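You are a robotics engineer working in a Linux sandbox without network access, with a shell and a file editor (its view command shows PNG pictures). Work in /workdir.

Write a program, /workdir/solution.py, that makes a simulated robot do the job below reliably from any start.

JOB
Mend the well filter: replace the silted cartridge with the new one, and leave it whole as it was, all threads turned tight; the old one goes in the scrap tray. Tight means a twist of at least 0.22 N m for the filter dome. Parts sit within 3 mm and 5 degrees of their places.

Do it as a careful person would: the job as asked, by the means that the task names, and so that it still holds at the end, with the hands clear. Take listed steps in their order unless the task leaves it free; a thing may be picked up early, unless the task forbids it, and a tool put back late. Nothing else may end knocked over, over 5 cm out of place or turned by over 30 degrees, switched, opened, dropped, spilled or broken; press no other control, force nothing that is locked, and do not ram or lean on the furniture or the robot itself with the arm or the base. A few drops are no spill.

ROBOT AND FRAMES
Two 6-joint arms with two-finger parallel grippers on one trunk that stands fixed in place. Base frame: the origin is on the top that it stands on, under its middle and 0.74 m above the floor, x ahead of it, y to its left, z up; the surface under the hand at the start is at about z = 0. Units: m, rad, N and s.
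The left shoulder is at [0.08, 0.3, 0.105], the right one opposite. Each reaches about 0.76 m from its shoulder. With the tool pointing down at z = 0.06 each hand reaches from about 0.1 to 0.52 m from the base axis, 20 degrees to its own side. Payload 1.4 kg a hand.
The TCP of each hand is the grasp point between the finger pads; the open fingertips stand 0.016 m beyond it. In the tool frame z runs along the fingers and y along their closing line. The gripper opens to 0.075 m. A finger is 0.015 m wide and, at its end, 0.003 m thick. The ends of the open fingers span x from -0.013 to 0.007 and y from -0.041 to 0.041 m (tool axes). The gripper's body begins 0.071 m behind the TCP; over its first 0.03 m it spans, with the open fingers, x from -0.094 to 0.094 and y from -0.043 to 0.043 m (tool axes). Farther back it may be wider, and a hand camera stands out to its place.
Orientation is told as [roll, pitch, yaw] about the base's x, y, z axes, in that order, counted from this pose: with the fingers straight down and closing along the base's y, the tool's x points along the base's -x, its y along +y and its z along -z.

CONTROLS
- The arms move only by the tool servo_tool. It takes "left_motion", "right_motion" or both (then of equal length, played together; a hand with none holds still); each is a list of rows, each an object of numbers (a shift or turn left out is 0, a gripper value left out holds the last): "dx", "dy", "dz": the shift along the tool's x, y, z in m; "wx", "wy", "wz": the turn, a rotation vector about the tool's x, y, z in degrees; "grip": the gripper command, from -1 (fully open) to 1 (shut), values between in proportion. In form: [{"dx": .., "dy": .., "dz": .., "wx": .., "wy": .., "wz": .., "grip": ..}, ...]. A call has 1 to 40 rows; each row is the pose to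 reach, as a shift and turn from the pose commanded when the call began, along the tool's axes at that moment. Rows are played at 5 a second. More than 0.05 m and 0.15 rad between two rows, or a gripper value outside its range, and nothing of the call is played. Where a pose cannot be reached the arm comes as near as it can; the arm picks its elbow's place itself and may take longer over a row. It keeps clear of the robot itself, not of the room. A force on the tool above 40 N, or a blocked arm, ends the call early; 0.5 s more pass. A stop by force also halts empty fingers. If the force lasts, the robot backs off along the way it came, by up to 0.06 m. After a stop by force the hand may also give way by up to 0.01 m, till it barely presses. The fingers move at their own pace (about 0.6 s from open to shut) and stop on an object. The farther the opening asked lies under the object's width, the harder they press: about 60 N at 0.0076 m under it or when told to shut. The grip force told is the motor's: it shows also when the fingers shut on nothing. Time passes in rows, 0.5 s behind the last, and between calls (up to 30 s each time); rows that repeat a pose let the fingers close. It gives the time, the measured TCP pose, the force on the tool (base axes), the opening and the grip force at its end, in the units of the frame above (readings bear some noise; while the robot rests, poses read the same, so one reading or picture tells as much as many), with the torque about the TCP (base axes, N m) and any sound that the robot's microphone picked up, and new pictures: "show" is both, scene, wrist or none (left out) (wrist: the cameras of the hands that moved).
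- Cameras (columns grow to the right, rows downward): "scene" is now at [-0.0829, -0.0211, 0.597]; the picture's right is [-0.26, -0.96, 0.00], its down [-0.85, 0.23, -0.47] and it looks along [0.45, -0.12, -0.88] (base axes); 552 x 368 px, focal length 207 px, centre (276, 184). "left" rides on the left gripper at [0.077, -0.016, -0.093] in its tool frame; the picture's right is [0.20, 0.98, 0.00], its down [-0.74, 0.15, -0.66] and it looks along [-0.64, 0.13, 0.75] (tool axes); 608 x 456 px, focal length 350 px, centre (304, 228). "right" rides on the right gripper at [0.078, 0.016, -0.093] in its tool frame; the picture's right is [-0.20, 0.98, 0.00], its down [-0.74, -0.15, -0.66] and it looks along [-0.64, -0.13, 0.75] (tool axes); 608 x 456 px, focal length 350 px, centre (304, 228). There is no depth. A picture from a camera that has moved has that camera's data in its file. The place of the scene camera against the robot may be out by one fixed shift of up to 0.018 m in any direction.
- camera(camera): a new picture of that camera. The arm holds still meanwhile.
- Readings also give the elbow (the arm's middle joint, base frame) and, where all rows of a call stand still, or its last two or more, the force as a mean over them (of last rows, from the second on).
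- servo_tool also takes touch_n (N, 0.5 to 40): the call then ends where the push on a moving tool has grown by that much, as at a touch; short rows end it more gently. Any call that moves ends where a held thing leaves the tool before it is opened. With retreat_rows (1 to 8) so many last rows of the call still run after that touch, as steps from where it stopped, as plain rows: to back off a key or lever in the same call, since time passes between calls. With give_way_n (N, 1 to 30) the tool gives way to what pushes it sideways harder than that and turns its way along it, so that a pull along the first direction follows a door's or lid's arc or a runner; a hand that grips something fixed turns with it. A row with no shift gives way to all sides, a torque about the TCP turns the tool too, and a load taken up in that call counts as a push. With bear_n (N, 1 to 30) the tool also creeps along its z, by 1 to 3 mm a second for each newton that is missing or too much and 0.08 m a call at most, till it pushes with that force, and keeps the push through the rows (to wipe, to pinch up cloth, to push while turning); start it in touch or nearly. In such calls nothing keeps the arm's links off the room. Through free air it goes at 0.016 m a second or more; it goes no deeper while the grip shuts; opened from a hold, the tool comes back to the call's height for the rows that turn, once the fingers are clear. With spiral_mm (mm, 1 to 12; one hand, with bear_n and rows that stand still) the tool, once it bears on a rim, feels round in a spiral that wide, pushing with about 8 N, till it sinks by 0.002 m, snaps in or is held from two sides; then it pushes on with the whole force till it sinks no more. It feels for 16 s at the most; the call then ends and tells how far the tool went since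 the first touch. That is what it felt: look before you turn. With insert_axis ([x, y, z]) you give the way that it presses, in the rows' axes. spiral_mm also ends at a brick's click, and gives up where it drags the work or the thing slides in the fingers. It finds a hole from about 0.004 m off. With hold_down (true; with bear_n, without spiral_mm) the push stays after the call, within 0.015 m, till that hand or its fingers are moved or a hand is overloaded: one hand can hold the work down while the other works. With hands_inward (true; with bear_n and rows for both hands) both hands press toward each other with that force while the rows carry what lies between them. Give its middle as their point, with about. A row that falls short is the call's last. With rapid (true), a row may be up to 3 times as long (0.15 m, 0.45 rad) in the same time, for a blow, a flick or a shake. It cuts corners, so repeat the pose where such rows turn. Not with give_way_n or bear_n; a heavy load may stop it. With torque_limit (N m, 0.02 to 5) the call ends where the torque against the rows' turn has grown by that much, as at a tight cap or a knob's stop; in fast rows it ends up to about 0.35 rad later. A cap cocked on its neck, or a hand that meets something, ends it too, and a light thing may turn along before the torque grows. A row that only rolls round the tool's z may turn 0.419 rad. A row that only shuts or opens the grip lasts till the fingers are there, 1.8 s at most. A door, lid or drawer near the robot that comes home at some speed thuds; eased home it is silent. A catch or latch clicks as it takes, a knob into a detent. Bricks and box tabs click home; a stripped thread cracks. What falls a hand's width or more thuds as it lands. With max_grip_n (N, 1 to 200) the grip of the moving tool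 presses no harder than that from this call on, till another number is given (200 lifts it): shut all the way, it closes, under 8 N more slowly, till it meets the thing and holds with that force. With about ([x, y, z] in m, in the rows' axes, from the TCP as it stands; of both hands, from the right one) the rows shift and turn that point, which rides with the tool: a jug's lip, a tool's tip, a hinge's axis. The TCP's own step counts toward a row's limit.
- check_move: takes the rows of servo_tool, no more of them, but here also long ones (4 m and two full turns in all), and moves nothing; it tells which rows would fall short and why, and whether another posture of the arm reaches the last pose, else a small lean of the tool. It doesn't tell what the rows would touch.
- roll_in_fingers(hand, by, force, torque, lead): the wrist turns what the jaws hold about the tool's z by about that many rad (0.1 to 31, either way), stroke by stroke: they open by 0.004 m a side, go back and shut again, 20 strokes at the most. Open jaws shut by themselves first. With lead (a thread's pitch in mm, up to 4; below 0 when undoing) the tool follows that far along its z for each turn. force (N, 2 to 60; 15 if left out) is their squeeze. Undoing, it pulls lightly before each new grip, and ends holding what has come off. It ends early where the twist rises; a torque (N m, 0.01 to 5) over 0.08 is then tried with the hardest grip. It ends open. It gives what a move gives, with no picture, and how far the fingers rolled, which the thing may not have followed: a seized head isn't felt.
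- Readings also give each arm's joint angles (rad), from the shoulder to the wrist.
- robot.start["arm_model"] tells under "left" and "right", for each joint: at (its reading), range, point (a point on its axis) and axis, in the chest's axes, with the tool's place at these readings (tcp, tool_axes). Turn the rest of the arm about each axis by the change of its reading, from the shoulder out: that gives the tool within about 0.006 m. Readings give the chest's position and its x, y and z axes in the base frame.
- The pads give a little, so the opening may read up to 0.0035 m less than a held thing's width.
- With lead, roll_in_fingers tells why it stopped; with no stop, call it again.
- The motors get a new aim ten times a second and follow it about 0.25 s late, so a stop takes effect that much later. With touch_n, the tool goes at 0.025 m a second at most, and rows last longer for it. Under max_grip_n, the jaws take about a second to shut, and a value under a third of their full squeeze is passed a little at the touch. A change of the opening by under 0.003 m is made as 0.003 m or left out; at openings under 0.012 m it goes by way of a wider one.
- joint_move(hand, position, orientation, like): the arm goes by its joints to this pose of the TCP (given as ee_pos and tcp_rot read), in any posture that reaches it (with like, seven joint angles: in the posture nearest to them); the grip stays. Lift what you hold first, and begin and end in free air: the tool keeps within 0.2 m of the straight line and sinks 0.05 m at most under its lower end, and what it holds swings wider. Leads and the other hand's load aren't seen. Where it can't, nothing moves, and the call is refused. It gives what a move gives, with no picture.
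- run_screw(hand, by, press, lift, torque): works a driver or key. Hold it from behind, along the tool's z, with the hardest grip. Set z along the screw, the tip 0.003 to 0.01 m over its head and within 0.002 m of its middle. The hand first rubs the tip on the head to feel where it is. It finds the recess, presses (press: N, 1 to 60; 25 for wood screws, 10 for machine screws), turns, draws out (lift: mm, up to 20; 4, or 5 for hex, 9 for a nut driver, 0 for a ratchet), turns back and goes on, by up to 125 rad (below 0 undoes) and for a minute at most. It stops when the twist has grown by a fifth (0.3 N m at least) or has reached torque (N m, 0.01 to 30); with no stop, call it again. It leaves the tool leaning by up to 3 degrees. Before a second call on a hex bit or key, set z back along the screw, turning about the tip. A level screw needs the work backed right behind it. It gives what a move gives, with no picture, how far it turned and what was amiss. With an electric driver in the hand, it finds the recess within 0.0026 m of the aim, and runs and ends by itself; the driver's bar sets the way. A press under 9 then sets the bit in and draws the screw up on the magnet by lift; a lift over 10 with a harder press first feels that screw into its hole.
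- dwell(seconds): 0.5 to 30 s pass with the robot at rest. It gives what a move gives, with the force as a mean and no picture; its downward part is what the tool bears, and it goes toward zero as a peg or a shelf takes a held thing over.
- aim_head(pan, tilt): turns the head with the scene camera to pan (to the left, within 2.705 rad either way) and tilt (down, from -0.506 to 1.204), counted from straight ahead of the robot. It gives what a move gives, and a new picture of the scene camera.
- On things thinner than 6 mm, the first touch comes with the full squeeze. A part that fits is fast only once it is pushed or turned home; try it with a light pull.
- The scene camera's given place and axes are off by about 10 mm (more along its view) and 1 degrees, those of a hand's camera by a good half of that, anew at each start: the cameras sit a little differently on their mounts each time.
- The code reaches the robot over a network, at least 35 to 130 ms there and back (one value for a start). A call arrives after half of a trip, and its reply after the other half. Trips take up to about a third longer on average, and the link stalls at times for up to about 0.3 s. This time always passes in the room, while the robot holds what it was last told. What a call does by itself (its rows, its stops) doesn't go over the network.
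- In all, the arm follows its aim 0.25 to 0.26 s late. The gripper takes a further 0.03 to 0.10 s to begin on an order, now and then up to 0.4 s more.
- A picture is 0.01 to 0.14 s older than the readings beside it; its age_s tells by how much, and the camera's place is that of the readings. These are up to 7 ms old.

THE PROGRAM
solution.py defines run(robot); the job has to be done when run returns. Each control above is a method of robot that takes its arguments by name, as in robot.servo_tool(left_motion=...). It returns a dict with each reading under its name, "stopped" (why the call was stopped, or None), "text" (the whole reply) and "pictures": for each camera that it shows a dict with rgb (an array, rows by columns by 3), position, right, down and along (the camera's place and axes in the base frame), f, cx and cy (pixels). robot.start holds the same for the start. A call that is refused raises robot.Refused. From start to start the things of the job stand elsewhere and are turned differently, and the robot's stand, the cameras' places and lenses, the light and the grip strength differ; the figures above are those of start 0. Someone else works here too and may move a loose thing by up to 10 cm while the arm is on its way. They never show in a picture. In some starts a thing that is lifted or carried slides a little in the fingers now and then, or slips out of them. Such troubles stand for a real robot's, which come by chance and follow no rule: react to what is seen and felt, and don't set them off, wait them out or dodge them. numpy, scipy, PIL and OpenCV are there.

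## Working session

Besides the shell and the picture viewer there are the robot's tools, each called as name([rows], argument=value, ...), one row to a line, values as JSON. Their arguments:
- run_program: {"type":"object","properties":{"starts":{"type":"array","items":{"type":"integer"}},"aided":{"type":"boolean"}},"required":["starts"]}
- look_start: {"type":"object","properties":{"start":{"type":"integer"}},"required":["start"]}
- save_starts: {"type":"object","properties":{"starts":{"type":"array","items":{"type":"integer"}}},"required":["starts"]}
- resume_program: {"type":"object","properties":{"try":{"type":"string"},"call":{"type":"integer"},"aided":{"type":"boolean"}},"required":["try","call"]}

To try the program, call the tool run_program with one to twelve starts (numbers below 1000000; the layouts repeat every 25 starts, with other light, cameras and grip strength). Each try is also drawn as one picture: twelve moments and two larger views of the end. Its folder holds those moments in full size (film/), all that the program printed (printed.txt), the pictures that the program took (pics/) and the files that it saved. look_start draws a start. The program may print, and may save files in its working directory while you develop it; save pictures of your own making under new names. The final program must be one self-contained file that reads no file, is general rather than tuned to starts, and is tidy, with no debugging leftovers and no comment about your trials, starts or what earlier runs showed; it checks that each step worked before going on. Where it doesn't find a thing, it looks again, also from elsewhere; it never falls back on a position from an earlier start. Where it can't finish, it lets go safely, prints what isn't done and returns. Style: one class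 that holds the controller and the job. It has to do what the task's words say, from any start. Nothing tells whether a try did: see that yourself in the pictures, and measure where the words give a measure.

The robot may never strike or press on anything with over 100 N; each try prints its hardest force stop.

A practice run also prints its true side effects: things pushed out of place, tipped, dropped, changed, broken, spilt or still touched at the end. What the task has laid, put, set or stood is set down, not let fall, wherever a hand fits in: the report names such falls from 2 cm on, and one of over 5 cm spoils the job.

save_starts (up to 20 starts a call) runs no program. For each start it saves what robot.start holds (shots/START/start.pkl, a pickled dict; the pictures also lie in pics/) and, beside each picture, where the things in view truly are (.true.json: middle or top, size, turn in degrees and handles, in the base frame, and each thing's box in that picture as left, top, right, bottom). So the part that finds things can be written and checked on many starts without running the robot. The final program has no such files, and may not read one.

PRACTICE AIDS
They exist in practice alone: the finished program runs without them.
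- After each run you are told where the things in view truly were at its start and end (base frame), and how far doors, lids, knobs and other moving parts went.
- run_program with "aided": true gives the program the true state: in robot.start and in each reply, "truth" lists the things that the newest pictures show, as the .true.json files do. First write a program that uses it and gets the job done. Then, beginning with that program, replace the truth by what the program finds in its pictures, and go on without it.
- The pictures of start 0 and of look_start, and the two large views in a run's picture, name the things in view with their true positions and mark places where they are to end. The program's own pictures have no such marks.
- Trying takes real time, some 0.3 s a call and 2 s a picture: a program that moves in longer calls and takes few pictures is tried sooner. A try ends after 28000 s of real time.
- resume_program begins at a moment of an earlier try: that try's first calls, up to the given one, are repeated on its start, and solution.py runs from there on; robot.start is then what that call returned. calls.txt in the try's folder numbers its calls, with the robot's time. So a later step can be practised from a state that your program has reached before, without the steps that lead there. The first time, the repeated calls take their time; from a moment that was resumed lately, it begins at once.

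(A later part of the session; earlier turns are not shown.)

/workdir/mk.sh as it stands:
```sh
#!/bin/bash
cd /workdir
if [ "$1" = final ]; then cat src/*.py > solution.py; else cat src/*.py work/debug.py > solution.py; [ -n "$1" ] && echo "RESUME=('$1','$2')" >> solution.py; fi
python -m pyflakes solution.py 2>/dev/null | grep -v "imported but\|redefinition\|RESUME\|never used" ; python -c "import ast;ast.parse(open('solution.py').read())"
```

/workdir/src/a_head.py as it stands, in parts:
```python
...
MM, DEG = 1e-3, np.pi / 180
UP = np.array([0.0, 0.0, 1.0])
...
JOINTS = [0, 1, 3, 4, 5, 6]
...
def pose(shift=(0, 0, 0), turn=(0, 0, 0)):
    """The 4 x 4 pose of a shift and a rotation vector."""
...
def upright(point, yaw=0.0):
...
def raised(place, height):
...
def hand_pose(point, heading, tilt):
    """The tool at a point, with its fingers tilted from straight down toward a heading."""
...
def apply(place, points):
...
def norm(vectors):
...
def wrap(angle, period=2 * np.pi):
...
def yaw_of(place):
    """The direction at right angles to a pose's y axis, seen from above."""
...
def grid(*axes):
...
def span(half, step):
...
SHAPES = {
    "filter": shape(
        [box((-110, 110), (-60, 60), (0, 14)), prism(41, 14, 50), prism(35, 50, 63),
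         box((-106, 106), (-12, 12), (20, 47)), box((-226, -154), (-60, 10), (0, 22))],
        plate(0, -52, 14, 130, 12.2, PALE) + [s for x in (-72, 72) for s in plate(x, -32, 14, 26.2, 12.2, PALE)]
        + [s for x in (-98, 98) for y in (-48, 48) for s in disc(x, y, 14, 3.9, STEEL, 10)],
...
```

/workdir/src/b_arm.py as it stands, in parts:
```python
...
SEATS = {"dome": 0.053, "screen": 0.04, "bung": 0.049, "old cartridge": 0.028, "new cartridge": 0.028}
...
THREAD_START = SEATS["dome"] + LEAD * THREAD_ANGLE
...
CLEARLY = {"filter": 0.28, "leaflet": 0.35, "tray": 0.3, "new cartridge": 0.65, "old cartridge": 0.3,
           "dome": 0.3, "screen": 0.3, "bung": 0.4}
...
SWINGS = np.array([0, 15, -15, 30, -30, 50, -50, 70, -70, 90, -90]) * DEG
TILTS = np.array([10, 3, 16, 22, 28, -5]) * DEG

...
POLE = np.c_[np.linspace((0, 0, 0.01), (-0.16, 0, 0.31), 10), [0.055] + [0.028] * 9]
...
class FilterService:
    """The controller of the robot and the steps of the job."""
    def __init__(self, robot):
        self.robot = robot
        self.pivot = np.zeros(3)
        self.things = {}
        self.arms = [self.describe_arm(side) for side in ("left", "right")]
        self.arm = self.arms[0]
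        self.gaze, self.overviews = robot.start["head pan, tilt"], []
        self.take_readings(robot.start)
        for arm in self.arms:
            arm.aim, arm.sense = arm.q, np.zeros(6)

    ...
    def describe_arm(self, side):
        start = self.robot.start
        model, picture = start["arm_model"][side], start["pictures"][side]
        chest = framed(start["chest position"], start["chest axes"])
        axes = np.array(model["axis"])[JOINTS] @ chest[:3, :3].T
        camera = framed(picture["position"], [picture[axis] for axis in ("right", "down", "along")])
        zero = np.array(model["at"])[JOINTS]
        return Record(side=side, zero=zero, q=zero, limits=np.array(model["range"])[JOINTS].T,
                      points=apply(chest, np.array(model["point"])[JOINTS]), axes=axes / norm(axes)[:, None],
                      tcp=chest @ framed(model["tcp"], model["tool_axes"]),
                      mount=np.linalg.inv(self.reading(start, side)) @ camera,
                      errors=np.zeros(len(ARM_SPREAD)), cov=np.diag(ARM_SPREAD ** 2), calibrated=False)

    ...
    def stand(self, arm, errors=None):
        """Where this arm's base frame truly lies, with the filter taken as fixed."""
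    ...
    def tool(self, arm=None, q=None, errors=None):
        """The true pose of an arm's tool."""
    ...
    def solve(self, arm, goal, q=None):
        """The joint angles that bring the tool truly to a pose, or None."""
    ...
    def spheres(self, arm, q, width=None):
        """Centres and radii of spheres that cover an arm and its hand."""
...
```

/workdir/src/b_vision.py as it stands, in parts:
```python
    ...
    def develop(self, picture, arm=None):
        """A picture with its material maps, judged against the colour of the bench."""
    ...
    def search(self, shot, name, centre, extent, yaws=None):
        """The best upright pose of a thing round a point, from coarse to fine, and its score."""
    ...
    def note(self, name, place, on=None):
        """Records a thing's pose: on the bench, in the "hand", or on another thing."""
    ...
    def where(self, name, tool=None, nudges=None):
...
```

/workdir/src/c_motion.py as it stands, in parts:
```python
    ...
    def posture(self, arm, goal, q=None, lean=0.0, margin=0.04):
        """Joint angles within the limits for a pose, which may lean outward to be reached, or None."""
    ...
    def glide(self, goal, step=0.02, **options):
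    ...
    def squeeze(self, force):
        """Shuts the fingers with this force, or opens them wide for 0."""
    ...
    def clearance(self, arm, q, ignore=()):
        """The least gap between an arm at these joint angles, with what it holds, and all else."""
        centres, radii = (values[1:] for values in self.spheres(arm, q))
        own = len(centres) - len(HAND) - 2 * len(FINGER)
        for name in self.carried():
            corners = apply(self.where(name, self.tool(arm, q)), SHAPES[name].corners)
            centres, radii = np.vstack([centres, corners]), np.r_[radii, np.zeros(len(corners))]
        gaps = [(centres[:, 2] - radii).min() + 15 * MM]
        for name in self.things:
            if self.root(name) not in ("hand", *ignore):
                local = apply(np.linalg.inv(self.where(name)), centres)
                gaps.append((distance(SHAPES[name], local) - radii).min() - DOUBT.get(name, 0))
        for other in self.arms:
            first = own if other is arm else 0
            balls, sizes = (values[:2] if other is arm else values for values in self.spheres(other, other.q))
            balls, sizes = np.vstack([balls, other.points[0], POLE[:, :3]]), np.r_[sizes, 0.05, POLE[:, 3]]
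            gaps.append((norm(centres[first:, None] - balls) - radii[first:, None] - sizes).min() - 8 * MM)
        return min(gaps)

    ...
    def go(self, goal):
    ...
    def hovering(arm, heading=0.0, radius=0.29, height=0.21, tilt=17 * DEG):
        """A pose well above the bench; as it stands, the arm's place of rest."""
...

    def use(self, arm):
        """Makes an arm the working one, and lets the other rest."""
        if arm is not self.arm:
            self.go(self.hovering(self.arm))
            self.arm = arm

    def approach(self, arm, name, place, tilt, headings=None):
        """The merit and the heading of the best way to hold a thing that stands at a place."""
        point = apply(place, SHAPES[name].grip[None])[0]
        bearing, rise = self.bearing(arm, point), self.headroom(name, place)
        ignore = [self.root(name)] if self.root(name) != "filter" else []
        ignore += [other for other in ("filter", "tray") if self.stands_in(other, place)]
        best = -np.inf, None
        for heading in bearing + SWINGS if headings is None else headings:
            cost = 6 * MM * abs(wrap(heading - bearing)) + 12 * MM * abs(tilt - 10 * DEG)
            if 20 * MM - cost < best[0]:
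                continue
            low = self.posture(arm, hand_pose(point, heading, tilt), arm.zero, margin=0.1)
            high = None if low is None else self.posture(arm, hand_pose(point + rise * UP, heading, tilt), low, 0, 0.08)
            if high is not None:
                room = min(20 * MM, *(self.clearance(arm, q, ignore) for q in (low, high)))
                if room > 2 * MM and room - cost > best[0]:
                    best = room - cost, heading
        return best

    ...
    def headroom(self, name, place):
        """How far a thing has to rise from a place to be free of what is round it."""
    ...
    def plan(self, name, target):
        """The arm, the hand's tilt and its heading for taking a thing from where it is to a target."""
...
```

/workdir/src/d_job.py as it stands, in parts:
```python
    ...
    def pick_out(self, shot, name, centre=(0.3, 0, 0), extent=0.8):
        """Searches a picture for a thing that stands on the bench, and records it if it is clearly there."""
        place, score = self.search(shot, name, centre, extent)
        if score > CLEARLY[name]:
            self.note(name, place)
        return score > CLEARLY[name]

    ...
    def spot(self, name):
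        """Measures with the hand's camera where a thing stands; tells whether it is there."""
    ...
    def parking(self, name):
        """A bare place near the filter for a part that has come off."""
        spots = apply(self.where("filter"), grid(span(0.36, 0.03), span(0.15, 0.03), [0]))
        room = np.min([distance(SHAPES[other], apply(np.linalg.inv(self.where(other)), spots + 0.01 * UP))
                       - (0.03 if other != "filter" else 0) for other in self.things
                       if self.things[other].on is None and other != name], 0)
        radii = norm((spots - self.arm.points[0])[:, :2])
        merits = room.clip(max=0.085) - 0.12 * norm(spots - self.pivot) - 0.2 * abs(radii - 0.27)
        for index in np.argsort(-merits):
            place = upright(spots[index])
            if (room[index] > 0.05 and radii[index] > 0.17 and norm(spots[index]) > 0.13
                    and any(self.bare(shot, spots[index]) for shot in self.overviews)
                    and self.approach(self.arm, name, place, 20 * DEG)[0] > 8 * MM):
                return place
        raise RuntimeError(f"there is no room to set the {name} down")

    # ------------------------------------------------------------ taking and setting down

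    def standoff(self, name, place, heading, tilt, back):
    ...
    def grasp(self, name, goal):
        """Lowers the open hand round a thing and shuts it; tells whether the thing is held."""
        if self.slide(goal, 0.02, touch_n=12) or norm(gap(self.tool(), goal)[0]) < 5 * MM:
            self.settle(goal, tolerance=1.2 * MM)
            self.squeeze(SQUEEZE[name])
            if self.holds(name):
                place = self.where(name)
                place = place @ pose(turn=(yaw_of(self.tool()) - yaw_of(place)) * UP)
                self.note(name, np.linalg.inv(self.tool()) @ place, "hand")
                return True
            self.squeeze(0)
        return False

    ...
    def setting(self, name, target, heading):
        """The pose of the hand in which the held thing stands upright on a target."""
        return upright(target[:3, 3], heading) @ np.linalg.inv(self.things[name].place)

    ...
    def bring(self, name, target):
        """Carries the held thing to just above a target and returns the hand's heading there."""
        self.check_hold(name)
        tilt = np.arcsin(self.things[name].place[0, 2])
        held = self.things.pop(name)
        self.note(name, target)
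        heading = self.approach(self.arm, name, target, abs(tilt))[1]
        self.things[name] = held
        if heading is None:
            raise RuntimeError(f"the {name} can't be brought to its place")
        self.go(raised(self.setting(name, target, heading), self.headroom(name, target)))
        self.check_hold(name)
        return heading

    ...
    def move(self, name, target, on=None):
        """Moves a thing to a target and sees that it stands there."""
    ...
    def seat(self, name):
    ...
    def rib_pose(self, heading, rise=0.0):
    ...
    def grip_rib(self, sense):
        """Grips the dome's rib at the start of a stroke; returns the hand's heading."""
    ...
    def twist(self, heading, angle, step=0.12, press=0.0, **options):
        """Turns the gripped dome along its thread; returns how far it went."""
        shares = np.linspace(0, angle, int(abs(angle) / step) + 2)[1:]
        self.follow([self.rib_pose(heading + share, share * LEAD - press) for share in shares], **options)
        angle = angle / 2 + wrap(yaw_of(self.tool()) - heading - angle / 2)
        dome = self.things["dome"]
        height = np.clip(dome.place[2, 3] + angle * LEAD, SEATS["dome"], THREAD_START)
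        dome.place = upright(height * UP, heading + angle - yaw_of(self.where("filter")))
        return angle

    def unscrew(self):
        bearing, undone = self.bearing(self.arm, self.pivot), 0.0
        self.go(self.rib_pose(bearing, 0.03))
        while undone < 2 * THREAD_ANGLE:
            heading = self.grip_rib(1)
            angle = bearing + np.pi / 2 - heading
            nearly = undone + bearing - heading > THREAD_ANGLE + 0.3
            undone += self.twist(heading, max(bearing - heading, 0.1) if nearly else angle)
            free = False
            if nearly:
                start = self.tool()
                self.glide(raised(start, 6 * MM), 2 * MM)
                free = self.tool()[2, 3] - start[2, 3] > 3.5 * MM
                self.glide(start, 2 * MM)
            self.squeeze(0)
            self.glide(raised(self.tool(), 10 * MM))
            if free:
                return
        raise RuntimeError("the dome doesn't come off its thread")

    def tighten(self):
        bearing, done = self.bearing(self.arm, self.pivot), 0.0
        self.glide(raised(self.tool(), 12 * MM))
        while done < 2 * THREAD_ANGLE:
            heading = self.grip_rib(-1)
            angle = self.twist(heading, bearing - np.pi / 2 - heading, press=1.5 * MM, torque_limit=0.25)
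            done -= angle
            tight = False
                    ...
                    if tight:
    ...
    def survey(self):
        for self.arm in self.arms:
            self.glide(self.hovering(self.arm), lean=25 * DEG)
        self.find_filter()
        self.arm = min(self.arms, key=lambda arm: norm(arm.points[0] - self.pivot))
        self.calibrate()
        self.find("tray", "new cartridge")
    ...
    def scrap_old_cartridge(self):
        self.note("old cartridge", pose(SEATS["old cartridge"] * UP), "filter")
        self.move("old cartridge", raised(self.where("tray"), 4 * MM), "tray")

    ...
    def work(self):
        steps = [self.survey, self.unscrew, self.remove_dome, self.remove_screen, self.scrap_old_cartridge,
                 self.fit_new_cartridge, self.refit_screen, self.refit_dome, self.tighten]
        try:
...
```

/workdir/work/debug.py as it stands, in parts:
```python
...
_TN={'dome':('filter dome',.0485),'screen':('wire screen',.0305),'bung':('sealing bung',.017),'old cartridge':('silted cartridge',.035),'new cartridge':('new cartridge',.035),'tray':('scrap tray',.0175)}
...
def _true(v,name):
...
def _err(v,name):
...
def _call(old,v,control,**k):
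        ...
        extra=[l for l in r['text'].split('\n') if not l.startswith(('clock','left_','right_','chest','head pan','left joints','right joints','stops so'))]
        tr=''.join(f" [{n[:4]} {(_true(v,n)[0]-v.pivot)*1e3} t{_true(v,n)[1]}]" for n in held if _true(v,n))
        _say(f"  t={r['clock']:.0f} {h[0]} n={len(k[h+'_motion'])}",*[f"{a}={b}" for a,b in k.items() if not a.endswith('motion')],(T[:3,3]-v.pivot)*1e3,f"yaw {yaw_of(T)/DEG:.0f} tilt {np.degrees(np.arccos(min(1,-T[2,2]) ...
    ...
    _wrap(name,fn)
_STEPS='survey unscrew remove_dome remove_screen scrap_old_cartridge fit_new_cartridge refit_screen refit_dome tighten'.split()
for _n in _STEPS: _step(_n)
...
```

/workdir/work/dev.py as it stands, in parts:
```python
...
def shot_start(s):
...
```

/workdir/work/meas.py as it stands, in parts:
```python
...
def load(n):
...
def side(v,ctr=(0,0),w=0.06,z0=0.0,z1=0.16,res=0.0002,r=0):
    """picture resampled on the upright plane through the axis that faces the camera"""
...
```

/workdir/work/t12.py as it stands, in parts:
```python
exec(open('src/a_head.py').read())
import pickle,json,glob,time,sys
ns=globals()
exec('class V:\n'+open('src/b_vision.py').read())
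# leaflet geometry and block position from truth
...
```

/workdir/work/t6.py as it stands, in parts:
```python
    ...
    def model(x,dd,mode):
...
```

```bash
cd /workdir && cat >> work/t30.py <<'E'
def state(run,step):
    d,*_=pickle.load(open(f'runs/{run}/state_{step}.pkl','rb')); v=FilterService.__new__(FilterService); vars(v).update(d); return v
E
cat > work/t33.py <<'E'
exec(open('work/t30.py').read())
for run,step in ('017_start2','remove_dome'),('017_start4','remove_dome'),('017_start0','refit_dome'):
    v=state(run,step); place=v.where('dome'); print(run,place[:3,3],yaw_of(place)/DEG,v.arm.side,[(n,v.where(n)[:3,3]) for n in v.things if v.things[n].on is None])
    print(v.arm.limits/DEG)
    for arm in v.arms:
        bearing=v.bearing(arm,place[:3,3]); h=bearing+wrap(yaw_of(place)-bearing,np.pi); point=apply(place,SHAPES['dome'].grip[None])[0]
        if norm(point-arm.points[0])>0.6: continue
        for tilt in TILTS:
            lo=v.solve(arm,hand_pose(point,h,tilt),arm.zero); hi=None if lo is None else v.solve(arm,hand_pose(point+v.headroom('dome',place)*UP,h,tilt),lo)
            print(arm.side,round(bearing/DEG),round(h/DEG),round(tilt/DEG),None if lo is None else (lo/DEG).round(),None if hi is None else (hi/DEG).round(), None if hi is None else [round(v.clearance(arm,q,['filter','dome'])*1e3) for q in (lo,hi)])
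E
python work/t33.py
```

```text
017_start2 [ 0.217 -0.215  0.062] 27.735922901928614 right [('leaflet', array([ 0.458, -0.149,  0.   ])), ('filter', array([ 0.217, -0.215,  0.   ])), ('tray', array([ 0.503, -0.487,  0.   ])), ('new cartridge', array([ 0.359, -0.357,  0.   ]))]
[[-148.  -88.    2.  -88.    2. -118.]
 [ 173.  118.  175.   88.  178.  118.]]
left -73 -152 10 None None None
left -73 -152 3 None None None
left -73 -152 16 None None None
left -73 -152 22 None None None
left -73 -152 28 None None None
left -73 -152 -5 None None None
right 28 28 10 [ 29. -19. 111.  79.  90.   1.] [ 29. -13.  90.  94.  90.   1.] [38, 101]
right 28 28 3 [ 29. -12. 107.  83.  90.   1.] [ 29.  -8.  86. 100.  90.   1.] [54, 116]
right 28 28 16 [ 29. -24. 115.  74.  90.   1.] [ 29. -19.  94.  90.  90.   1.] [25, 88]
right 28 28 22 [ 29. -30. 119.  70.  90.   1.] [ 29. -24.  98.  85.  90.   1.] [12, 75]
right 28 28 28 [ 29. -36. 122.  66.  90.   1.] [ 29. -29. 102.  80.  90.   1.] [-2, 62]
right 28 28 -5 [ 29.  -5. 103.  88.  90.   1.] [ 29.  -1.  82. 105.  90.   0.] [71, 119]
017_start4 [0.225 0.207 0.062] -30.089429755587854 left [('leaflet', array([-0.002,  0.516,  0.   ])), ('filter', array([0.225, 0.207, 0.   ])), ('new cartridge', array([0.35 , 0.119, 0.   ])), ('tray', array([0.49, 0.5 , 0.  ]))]
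[[-148.  -88.    2.  -88.    2. -118.]
 [ 173.  118.  175.   88.  178.  118.]]
left -29 -30 10 [ 31. -22. 112.  77.  91.   2.] [ 31. -16.  91.  92.  91.   2.] [32, 97]
left -29 -30 3 [ 31. -15. 108.  81.  90.   2.] [ 31. -10.  87.  97.  90.   2.] [47, 112]
left -29 -30 16 [ 31. -27. 115.  73.  91.   2.] [ 31. -21.  94.  88.  91.   2.] [19, 85]
left -29 -30 22 [ 31. -33. 119.  69.  91.   2.] [ 31. -26.  98.  84.  91.   2.] [5, 72]
left -29 -30 28 [ 31. -39. 122.  65.  91.   2.] [ 31. -32. 102.  79.  91.   2.] [-8, 59]
left -29 -30 -5 [ 31.  -8. 105.  86.  90.   2.] [ 31.  -4.  84. 103.  90.   1.] [64, 118]
right 72 150 10 None None None
right 72 150 3 None None None
right 72 150 16 None None None
right 72 150 22 None None None
right 72 150 28 None None None
right 72 150 -5 None None None
017_start0 [ 0.352  0.301 -0.   ] -0.7232887465649094 right [('leaflet', array([0.541, 0.009, 0.   ])), ('filter', array([0.23 , 0.093, 0.   ])), ('tray', array([ 0.234, -0.291,  0.   ])), ('dome', array([ 0.352,  0.301, -0.   ]))]
[[-148.  -88.    2.  -88.    2. -118.]
 [ 173.  118.  175.   88.  178.  118.]]
left 0 -1 10 [-1. 10. 99. 62. 91. -1.] [-1. 10. 94. 68. 91. -1.] [95, 118]
left 0 -1 3 [-1. 17. 91. 70. 91. -1.] [-1. 16. 86. 76. 91. -1.] [95, 119]
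left 0 -1 16 [ -1.   5. 105.  55.  91.  -1.] [ -1.   4. 100.  61.  91.  -1.] [95, 107]
left 0 -1 22 [ -2.  -1. 112.  48.  90.  -1.] [ -2.  -1. 107.  54.  90.  -1.] [94, 97]
left 0 -1 28 [ -2.  -6. 118.  41.  90.  -1.] [ -2.  -7. 113.  47.  90.  -1.] [88, 89]
left 0 -1 -5 [-1. 24. 82. 80. 91. -1.] [-1. 24. 77. 85. 91. -1.] [95, 117]
```

```bash
cd /workdir && cat > work/t34.py <<'E'
exec(open('work/t30.py').read())
st,T=shot_start(0); v=FilterService(Record(start=st)); a=v.arms[0]
a.limits[0][2]=45*DEG
for z in (0.024,0.062,0.11,0.16,0.23):
    out=[]
    for tilt in (0,10,20,28,36,45,60,75,90):
        rs=[r for r in np.arange(0.1,0.75,0.01) if v.posture(a,v.hovering(a,0,r,z,tilt*DEG),a.zero,margin=0.06) is not None]
        out.append(f"{tilt}:{min(rs):.2f}-{max(rs):.2f}" if rs else f"{tilt}:-")
    print(z,*out)
for s in range(25):
    st,T=shot_start(s); R=lambda n:[round(float(norm(np.array(T[n]['centre'][:2])-[0.06,y])),2) for y in (0.3,-0.3)] if n in T else None
    print(s,R('filter dome'),R('scrap tray'),R('new cartridge'),end=' | ' if s%2==0 else '\n')
E
python work/t34.py
```

```text
0.024 0:0.10-0.44 10:0.10-0.48 20:0.10-0.52 28:0.10-0.56 36:0.10-0.59 45:0.13-0.63 60:0.27-0.69 75:0.34-0.73 90:0.52-0.74
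0.062 0:0.10-0.42 10:0.10-0.46 20:0.10-0.51 28:0.10-0.54 36:0.10-0.58 45:0.12-0.62 60:0.18-0.68 75:0.32-0.72 90:0.46-0.74
0.11 0:0.10-0.38 10:0.10-0.44 20:0.10-0.48 28:0.10-0.52 36:0.10-0.56 45:0.10-0.60 60:0.16-0.67 75:0.22-0.72 90:0.35-0.74
0.16 0:0.18-0.27 10:0.12-0.40 20:0.10-0.45 28:0.10-0.49 36:0.10-0.53 45:0.10-0.57 60:0.12-0.65 75:0.20-0.70 90:0.24-0.74
0.23 0:- 10:- 20:0.19-0.37 28:0.14-0.43 36:0.11-0.47 45:0.10-0.52 60:0.10-0.60 75:0.13-0.67 90:0.21-0.72
0 [0.28, 0.44] [0.63, 0.21] [0.39, 0.21] | 1 [0.51, 0.22] [0.88, 0.5] [0.63, 0.36]
2 [0.53, 0.18] [0.89, 0.48] [0.71, 0.3] | 3 [0.53, 0.18] [0.89, 0.48] None
4 [0.18, 0.53] [0.46, 0.9] [0.33, 0.5] | 5 [0.51, 0.22] [0.88, 0.5] [0.69, 0.34]
6 [0.51, 0.22] [0.88, 0.5] [0.71, 0.41] | 7 [0.51, 0.22] [0.88, 0.5] [0.7, 0.21]
8 [0.51, 0.22] [0.88, 0.5] [0.7, 0.33] | 9 [0.51, 0.22] [0.88, 0.5] [0.68, 0.39]
10 [0.56, 0.24] [0.82, 0.39] [0.56, 0.36] | 11 [0.51, 0.22] [0.88, 0.5] [0.69, 0.29]
12 [0.51, 0.22] [0.88, 0.5] [0.72, 0.35] | 13 [0.56, 0.24] [0.93, 0.54] [0.73, 0.38]
14 [0.51, 0.22] [0.88, 0.5] [0.69, 0.19] | 15 [0.33, 0.7] [0.25, 0.43] [0.27, 0.73]
16 [0.28, 0.44] [0.63, 0.21] [0.47, 0.23] | 17 [0.53, 0.18] [0.89, 0.48] [0.73, 0.31]
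18 [0.51, 0.22] [0.88, 0.5] [0.67, 0.45] | 19 [0.51, 0.22] [0.88, 0.5] [0.67, 0.32]
20 [0.51, 0.22] [0.88, 0.5] [0.66, 0.32] | 21 [0.28, 0.44] [0.63, 0.21] [0.32, 0.3]
22 [0.21, 0.47] [0.56, 0.17] [0.36, 0.44] | 23 [0.28, 0.44] [0.63, 0.21] [0.24, 0.37]
24 [0.28, 0.44] [0.63, 0.21] [0.25, 0.36] | 
```

```bash
cd /workdir && python - <<'E'
import re
def sub(f,a,b,n=1):
    s=open(f).read(); assert s.count(a)>=1,(f,a); assert n!=1 or s.count(a)==1,(f,a,s.count(a)); open(f,'w').write(s.replace(a,b))
B,C,D='src/b_arm.py','src/c_motion.py','src/d_job.py'
sub(B,"TILTS = np.array([10, 3, 16, 22, 28, -5]) * DEG","TILTS = np.array([10, 3, 16, 19, 22, 25, 28, 34, 40, -5]) * DEG\nELBOW_BEND = 45 * DEG  # a straighter arm strays from where its motors read it")
sub(B,"""        zero = np.array(model["at"])[JOINTS]
        return Record(side=side, zero=zero, q=zero, limits=np.array(model["range"])[JOINTS].T,""","""        zero, limits = np.array(model["at"])[JOINTS], np.array(model["range"])[JOINTS].T
        limits[0, 2] = ELBOW_BEND
        return Record(side=side, zero=zero, q=zero, rest=zero, limits=limits,""")
sub(C,"""            balls, sizes = (values[:2] if other is arm else values for values in self.spheres(other, other.q))
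            balls, sizes = np.vstack([balls, other.points[0], POLE[:, :3]]), np.r_[sizes, 0.05, POLE[:, 3]]
""","""            balls, sizes = (values[:2] for values in self.spheres(arm, q)) if first else self.spheres(other, other.rest)
            balls = np.vstack([balls, apply(self.stand(other), other.points[:1]), POLE[:, :3]])
            sizes = np.r_[sizes, 0.05, POLE[:, 3]]
""")
sub(C,"""            self.go(self.hovering(self.arm))
            self.arm = arm""","""            self.go(self.hovering(self.arm))
            self.arm.rest, self.arm = self.arm.q, arm""")
sub(C,"bearing, rise = self.bearing(arm, point), self.headroom(name, place)","bearing, rise = self.bearing(arm, point), self.headroom(name, place) - 10 * MM")
sub(C,"arm.zero, margin=0.1)","arm.zero, margin=0.09)")
sub(C,"low, 0, 0.08)","low, 0, 0.06)")
sub(D,"""            self.glide(self.hovering(self.arm), lean=25 * DEG)
""","""            self.glide(self.hovering(self.arm), lean=25 * DEG)
            self.arm.rest = self.arm.q
""")
# dome yaw label
sub(D,"""        place, score = self.search(shot, name, centre, extent)
        if score > CLEARLY[name]:""","""        yaws = [yaw_of(self.where(name))] if name == "dome" else None
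        place, score = self.search(shot, name, centre, extent, yaws)
        if score > CLEARLY[name]:""")
sub(D,"""                place = self.where(name)
                place = place @ pose(turn=(yaw_of(self.tool()) - yaw_of(place)) * UP)
""","""                place = self.where(name)
                turn = wrap(yaw_of(self.tool()) - yaw_of(place), np.pi if name == "dome" else 2 * np.pi)
                place = place @ pose(turn=turn * UP)
""")
sub(D,"""        return upright(target[:3, 3], heading) @ np.linalg.inv(self.things[name].place)""","""        held = self.things[name].place
        return upright(target[:3, 3], heading + np.pi * (held[1, 1] < 0)) @ np.linalg.inv(held)""")
sub(D,"tilt = np.arcsin(self.things[name].place[0, 2])","tilt = np.arcsin(self.things[name].place[0, 2])")
sub(D,"self.approach(self.arm, name, target, abs(tilt))[1]","self.approach(self.arm, name, target, tilt)[1]")
sub(D,"""        dome.place = upright(height * UP, heading + angle - yaw_of(self.where("filter")))
""","""        drift = wrap(heading - yaw_of(self.where("dome")), np.pi)
        dome.place = upright(height * UP, yaw_of(dome.place) + drift + angle)
""")
sub(D,"""    def tighten(self):
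        bearing, done = self.bearing(self.arm, self.pivot), 0.0
        self.glide(raised(self.tool(), 12 * MM))
""","""    def turn_back(self):
        \"\"\"Turns the loose dome backward on its thread till it points as it did, as it will after whole turns.\"\"\"
        bearing = self.bearing(self.arm, self.pivot)
        self.glide(raised(self.tool(), 12 * MM))
        for _ in range(4):
            heading = self.grip_rib(1)
            missing = wrap(self.dome_yaw - yaw_of(self.where("dome")) - 160 * DEG) + 160 * DEG
            stroke = bearing + np.pi / 2 - heading
            missing -= self.twist(heading, min(missing, stroke))
            self.squeeze(0)
            self.glide(raised(self.tool(), 10 * MM))
            if missing < 3 * DEG:
                return

    def tighten(self):
        bearing, done = self.bearing(self.arm, self.pivot), 0.0
""")
sub(D,"""        self.go(self.rib_pose(bearing, 0.03))
        while undone""","""        self.go(self.rib_pose(bearing, 0.03))
        self.spot("dome")
        self.dome_yaw = yaw_of(self.where("dome"))
        while undone""")
sub(D,"self.refit_dome, self.tighten]","self.refit_dome, self.turn_back, self.tighten]")
sub(B,"        self.things = {}\n","        self.things, self.dome_yaw = {}, 0.0\n")
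sub('work/debug.py',"refit_dome tighten'","refit_dome turn_back tighten'")
E
grep -n "asin\|arcsin" src/*.py; python - <<'E'
import json,glob
print(open(glob.glob('/workdir/shots/0/pics/*scene.true.json')[0]).read()[:1800])
E
cd /workdir; python - <<'E'
exec(open('work/t30.py').read())
v=state('017_start1','remove_screen')
for t in (10,25):
    T=hand_pose([0.3,0,0.1],0.5,t*DEG); P=upright([0.3,0,0.05],0.5); print(np.degrees(np.arcsin((np.linalg.inv(T)@P)[0,2])))
E
```

```text
src/d_job.py:174:        tilt = np.arcsin(self.things[name].place[0, 2])
{"time_s": 0.0, "things": [{"name": "new cartridge", "centre": [0.073, -0.091, 0.035], "size": [0.048, 0.048, 0.07], "yaw": -170.0, "tilt": 0, "foot_top_z": [0.0, 0.07], "box": [279, 220, 298, 244]}, {"name": "wire screen", "centre": [0.25, 0.1, 0.071], "size": [0.057, 0.057, 0.061], "yaw": -90.0, "tilt": 0, "foot_top_z": [0.04, 0.101], "box": [201, 182, 220, 197]}, {"name": "filter dome", "centre": [0.25, 0.1, 0.102], "size": [0.082, 0.082, 0.098], "yaw": -90.0, "tilt": 0, "foot_top_z": [0.053, 0.151], "box": [190, 166, 225, 203]}, {"name": "scrap", "top": [0.27, -0.29, 0.004], "size": [0.184, 0.134], "yaw": -90.0}, {"name": "scrap tray", "centre": [0.27, -0.29, 0.018], "size": [0.19, 0.14, 0.035], "yaw": -90.0, "tilt": 0, "foot_top_z": [0.0, 0.035], "box": [296, 141, 359, 189]}, {"name": "leaflet", "centre": [0.568, 0.021, 0.133], "size": [0.42, 0.193, 0.265], "yaw": -106.0, "tilt": 0, "foot_top_z": [0.0, 0.265], "box": [142, 44, 281, 143]}, {"name": "seal grease box", "centre": [0.665, -0.64, 0.028], "size": [0.1, 0.065, 0.055], "yaw": -75.0, "tilt": 0, "foot_top_z": [0.0, 0.055], "box": [354, 68, 364, 85]}]}
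-10.000000000000002
-25.000000000000004
```

```bash
cd /workdir && cat > work/ed.py <<'E'
def sub(f,a,b,n=1):
    s=open(f).read(); assert s.count(a)>=1,(f,a); assert n!=1 or s.count(a)==1,(f,a,s.count(a)); open(f,'w').write(s.replace(a,b))
A,B,V,C,D='src/a_head.py','src/b_arm.py','src/b_vision.py','src/c_motion.py','src/d_job.py'
E
python - <<'E'
exec(open('work/ed.py').read())
sub(D,"tilt = np.arcsin(self.things[name].place[0, 2])","tilt = -np.arcsin(self.things[name].place[0, 2])")
sub(D,"""        self.move("old cartridge", raised(self.where("tray"), 4 * MM), "tray")""","""        self.move("old cartridge", self.scrap_place(), "tray")""")
sub(D,"""    # ------------------------------------------------------------ taking and setting down
""","""    def scrap_place(self):
        \"\"\"The place on the tray's floor, well inside its walls, that is easiest to reach.\"\"\"
        spots = apply(self.where("tray"), grid(span(0.045, 0.005), span(0.02, 0.005), [4 * MM]))
        radii = np.min([norm(spots - arm.points[0]) for arm in self.arms], 0)
        costs = abs(radii - radii.clip(0.24, 0.42)) + 0.3 * norm(spots - spots.mean(0))
        return upright(spots[costs.argmin()])

    # ------------------------------------------------------------ taking and setting down
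""")
# debug: true pose of held things in the hand
sub('work/debug.py',"""        tr=''.join(f" [{n[:4]} {(_true(v,n)[0]-v.pivot)*1e3} t{_true(v,n)[1]}]" for n in held if _true(v,n))""",
"""        tr=''.join(f" <{n[:4]} {_err(v,n)}>" for n in held if _true(v,n) and n!='bung' and _TN[n][0] in [t['name'] for t in r.get('truth',[])])""")
sub('work/debug.py',"""f" dyaw {wrap(yaw_of(P)-t[2],np.pi)/DEG:.0f}\"""","""f" dyaw {wrap(yaw_of(P)-t[2],np.pi)/DEG:.0f} true {wrap(t[2]-yaw_of(v.where('filter')))/DEG:.0f}\"""")
E
cat > work/t35.py <<'E'
exec(open('work/t30.py').read())
for s in range(25):
    st,T=shot_start(s); v=FilterService(Record(start=st))
    for a in v.arms: a.q=a.rest=v.posture(a,v.hovering(a),lean=25*DEG)
    P=lambda n:upright([*T[n]['centre'][:2],0],T[n]['yaw']*DEG)
    v.note('filter',P('filter dome')); v.pivot=v.where('filter')[:3,3]
    for n,t in ('tray','scrap tray'),('leaflet','leaflet'),('new cartridge','new cartridge'):
        if t in T: v.note(n,P(t))
    v.arm=min(v.arms,key=lambda a:norm(a.points[0]-v.pivot)); v.overviews=[v.develop(st['pictures']['scene'])]; v.bare=lambda *a:True
    out=[]; t0=time.time()
    def mv(n,target,on=None):
        try: a,t,h=v.plan(n,target); out.append(f"{n[:3]} {a.side[0]} t{t/DEG:.0f} s{wrap(h-v.bearing(a,v.where(n)[:3,3]))/DEG:.0f} r{norm((target[:3,3]-a.points[0])[:2]):.2f}"); v.arm=a
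        except RuntimeError as e: out.append(f"{n[:3]} FAIL")
        v.note(n,np.linalg.inv(v.where(on))@upright(target[:3,3],v.bearing(v.arm,target[:3,3])) if on else upright(target[:3,3],v.bearing(v.arm,target[:3,3])),on)
    v.note('dome',upright(THREAD_START*UP,v.bearing(v.arm,v.pivot)-yaw_of(v.where('filter'))),'filter'); mv('dome',v.parking('dome'))
    v.note('screen',pose(SEATS['screen']*UP),'filter'); v.note('bung',pose(SEATS['bung']*UP),'screen'); mv('screen',v.parking('screen'))
    v.note('old cartridge',pose(SEATS['old cartridge']*UP),'filter'); mv('old cartridge',v.scrap_place(),'tray')
    if 'new cartridge' in v.things: mv('new cartridge',v.seat('new cartridge'),'filter')
    mv('screen',v.seat('screen'),'filter'); mv('dome',raised(v.where('filter'),THREAD_START),'filter')
    print(s,' | '.join(out),f"{time.time()-t0:.0f}s")
E
python work/t35.py
```

```text
0 dom l t16 s0 r0.20 | scr l t10 s0 r0.28 | old r t16 s0 r0.23 | new r t16 s30 r0.44 | scr l t10 s0 r0.28 | dom l t16 s0 r0.28 5s
1 dom r t16 s0 r0.24 | scr r t10 s0 r0.35 | old r t10 s0 r0.45 | new r t10 s0 r0.22 | scr r t10 s0 r0.22 | dom r t16 s0 r0.22 4s
2 dom r t19 s0 r0.23 | scr r t10 s50 r0.33 | old r t10 s50 r0.43 | new r t10 s0 r0.18 | scr r t10 s0 r0.18 | dom r t19 s0 r0.18 6s
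3 dom r t19 s0 r0.23 | scr r t10 s50 r0.34 | old r t10 s50 r0.43 | scr r t10 s0 r0.18 | dom r t19 s0 r0.18 4s
4 dom l t19 s0 r0.33 | scr l t10 s50 r0.23 | old l t10 s50 r0.41 | new l t10 s0 r0.18 | scr l t10 s0 r0.18 | dom l t19 s0 r0.18 7s
5 dom r t16 s0 r0.24 | scr r t10 s0 r0.35 | old r t10 s0 r0.45 | new r t10 s0 r0.22 | scr r t10 s0 r0.22 | dom r t16 s0 r0.22 4s
6 dom r t16 s0 r0.24 | scr r t10 s0 r0.18 | old r t10 s0 r0.45 | new r t10 s0 r0.22 | scr r t10 s50 r0.22 | dom r t16 s0 r0.22 6s
7 dom r t16 s0 r0.37 | scr r t10 s0 r0.31 | old r t10 s0 r0.45 | new r t10 s15 r0.22 | scr r t10 s0 r0.22 | dom r t16 s0 r0.22 6s
8 dom r t16 s0 r0.24 | scr r t10 s0 r0.35 | old r t10 s0 r0.45 | new r t10 s0 r0.22 | scr r t10 s0 r0.22 | dom r t16 s0 r0.22 4s
9 dom r t16 s0 r0.24 | scr r t10 s0 r0.35 | old r t10 s0 r0.45 | new r t10 s0 r0.22 | scr r t10 s0 r0.22 | dom r t16 s0 r0.22 4s
10 dom r t16 s0 r0.33 | scr r t10 s0 r0.18 | old r t10 s0 r0.39 | new r t10 s0 r0.24 | scr r t10 s50 r0.24 | dom r t16 s0 r0.24 7s
11 dom r t16 s0 r0.35 | scr r t10 s0 r0.18 | old r t10 s0 r0.45 | new r t10 s0 r0.22 | scr r t10 s50 r0.22 | dom r t16 s0 r0.22 7s
12 dom r t16 s0 r0.24 | scr r t10 s0 r0.38 | old r t10 s0 r0.45 | new r t10 s0 r0.22 | scr r t10 s0 r0.22 | dom r t16 s0 r0.22 4s
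13 dom r t16 s0 r0.27 | scr r t10 s0 r0.20 | old r t22 s0 r0.49 | new r t10 s0 r0.24 | scr r t10 s50 r0.24 | dom r t16 s0 r0.24 6s
14 dom r t16 s0 r0.29 | scr r t10 s0 r0.38 | old r t10 s0 r0.45 | new r t10 s50 r0.22 | scr r t10 s0 r0.22 | dom r t16 s0 r0.22 5s
15 dom l t16 s0 r0.37 | scr l t10 s0 r0.37 | old l t10 s0 r0.25 | new l t10 s-30 r0.33 | scr l t10 s0 r0.33 | dom l t16 s0 r0.33 4s
16 dom l t16 s0 r0.20 | scr l t10 s0 r0.28 | old r t16 s0 r0.23 | new r t16 s15 r0.44 | scr l t10 s0 r0.28 | dom l t16 s0 r0.28 5s
17 dom r t19 s0 r0.33 | scr r t10 s50 r0.23 | old r t10 s50 r0.43 | new r t10 s0 r0.18 | scr r t10 s0 r0.18 | dom r t19 s0 r0.18 7s
18 dom r t16 s0 r0.24 | scr r t10 s0 r0.31 | old r t10 s0 r0.45 | new r t10 s0 r0.22 | scr r t10 s0 r0.22 | dom r t16 s0 r0.22 4s
19 dom r t16 s0 r0.24 | scr r t10 s0 r0.35 | old r t10 s0 r0.45 | new r t10 s0 r0.22 | scr r t10 s0 r0.22 | dom r t16 s0 r0.22 4s
20 dom r t16 s0 r0.24 | scr r t10 s0 r0.35 | old r t10 s0 r0.45 | new r t10 s0 r0.22 | scr r t10 s0 r0.22 | dom r t16 s0 r0.22 4s
21 dom l t16 s0 r0.17 | scr l t10 s0 r0.28 | old r t16 s0 r0.23 | new r t16 s0 r0.44 | scr l t10 s0 r0.28 | dom r t34 s19 r0.44 5s
22 dom l t19 s0 r0.27 | scr l t10 s0 r0.29 | old l t34 s50 r0.53 | new l t10 s0 r0.21 | scr l t10 s-15 r0.21 | dom l t19 s0 r0.21 5s
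23 dom l t16 s0 r0.28 | scr l t10 s0 r0.27 | old r t16 s0 r0.23 | new r t16 s0 r0.44 | scr l t10 s0 r0.28 | dom l t16 s0 r0.28 4s
24 dom l t16 s0 r0.28 | scr l t10 s0 r0.27 | old r t16 s0 r0.23 | new r t16 s0 r0.44 | scr l t10 s0 r0.28 | dom l t16 s0 r0.28 4s
```

```bash
cd /workdir && python - <<'E'
exec(open('work/ed.py').read())
sub(D,"radii[index] > 0.17 and","0.21 < radii[index] < 0.4 and")
sub(D,"""        self.arm = min(self.arms, key=lambda arm: norm(arm.points[0] - self.pivot))
""","""        self.arm = self.nearest_arm()
""")
sub(C,"""    def use(self, arm):""","""    def nearest_arm(self):
        return min(self.arms, key=lambda arm: norm(arm.points[0] - self.pivot))

    def use(self, arm):""")
sub(D,"""        bearing = self.bearing(self.arm, self.pivot)
        self.glide(raised(self.tool(), 12 * MM))
        for _ in range(4):""","""        self.glide(raised(self.tool(), 20 * MM))
        self.use(self.nearest_arm())
        bearing = self.bearing(self.arm, self.pivot)
        self.go(self.rib_pose(bearing, 0.02))
        for _ in range(4):""")
E
python work/t35.py | grep -c FAIL; ./mk.sh
```

```text
0
```

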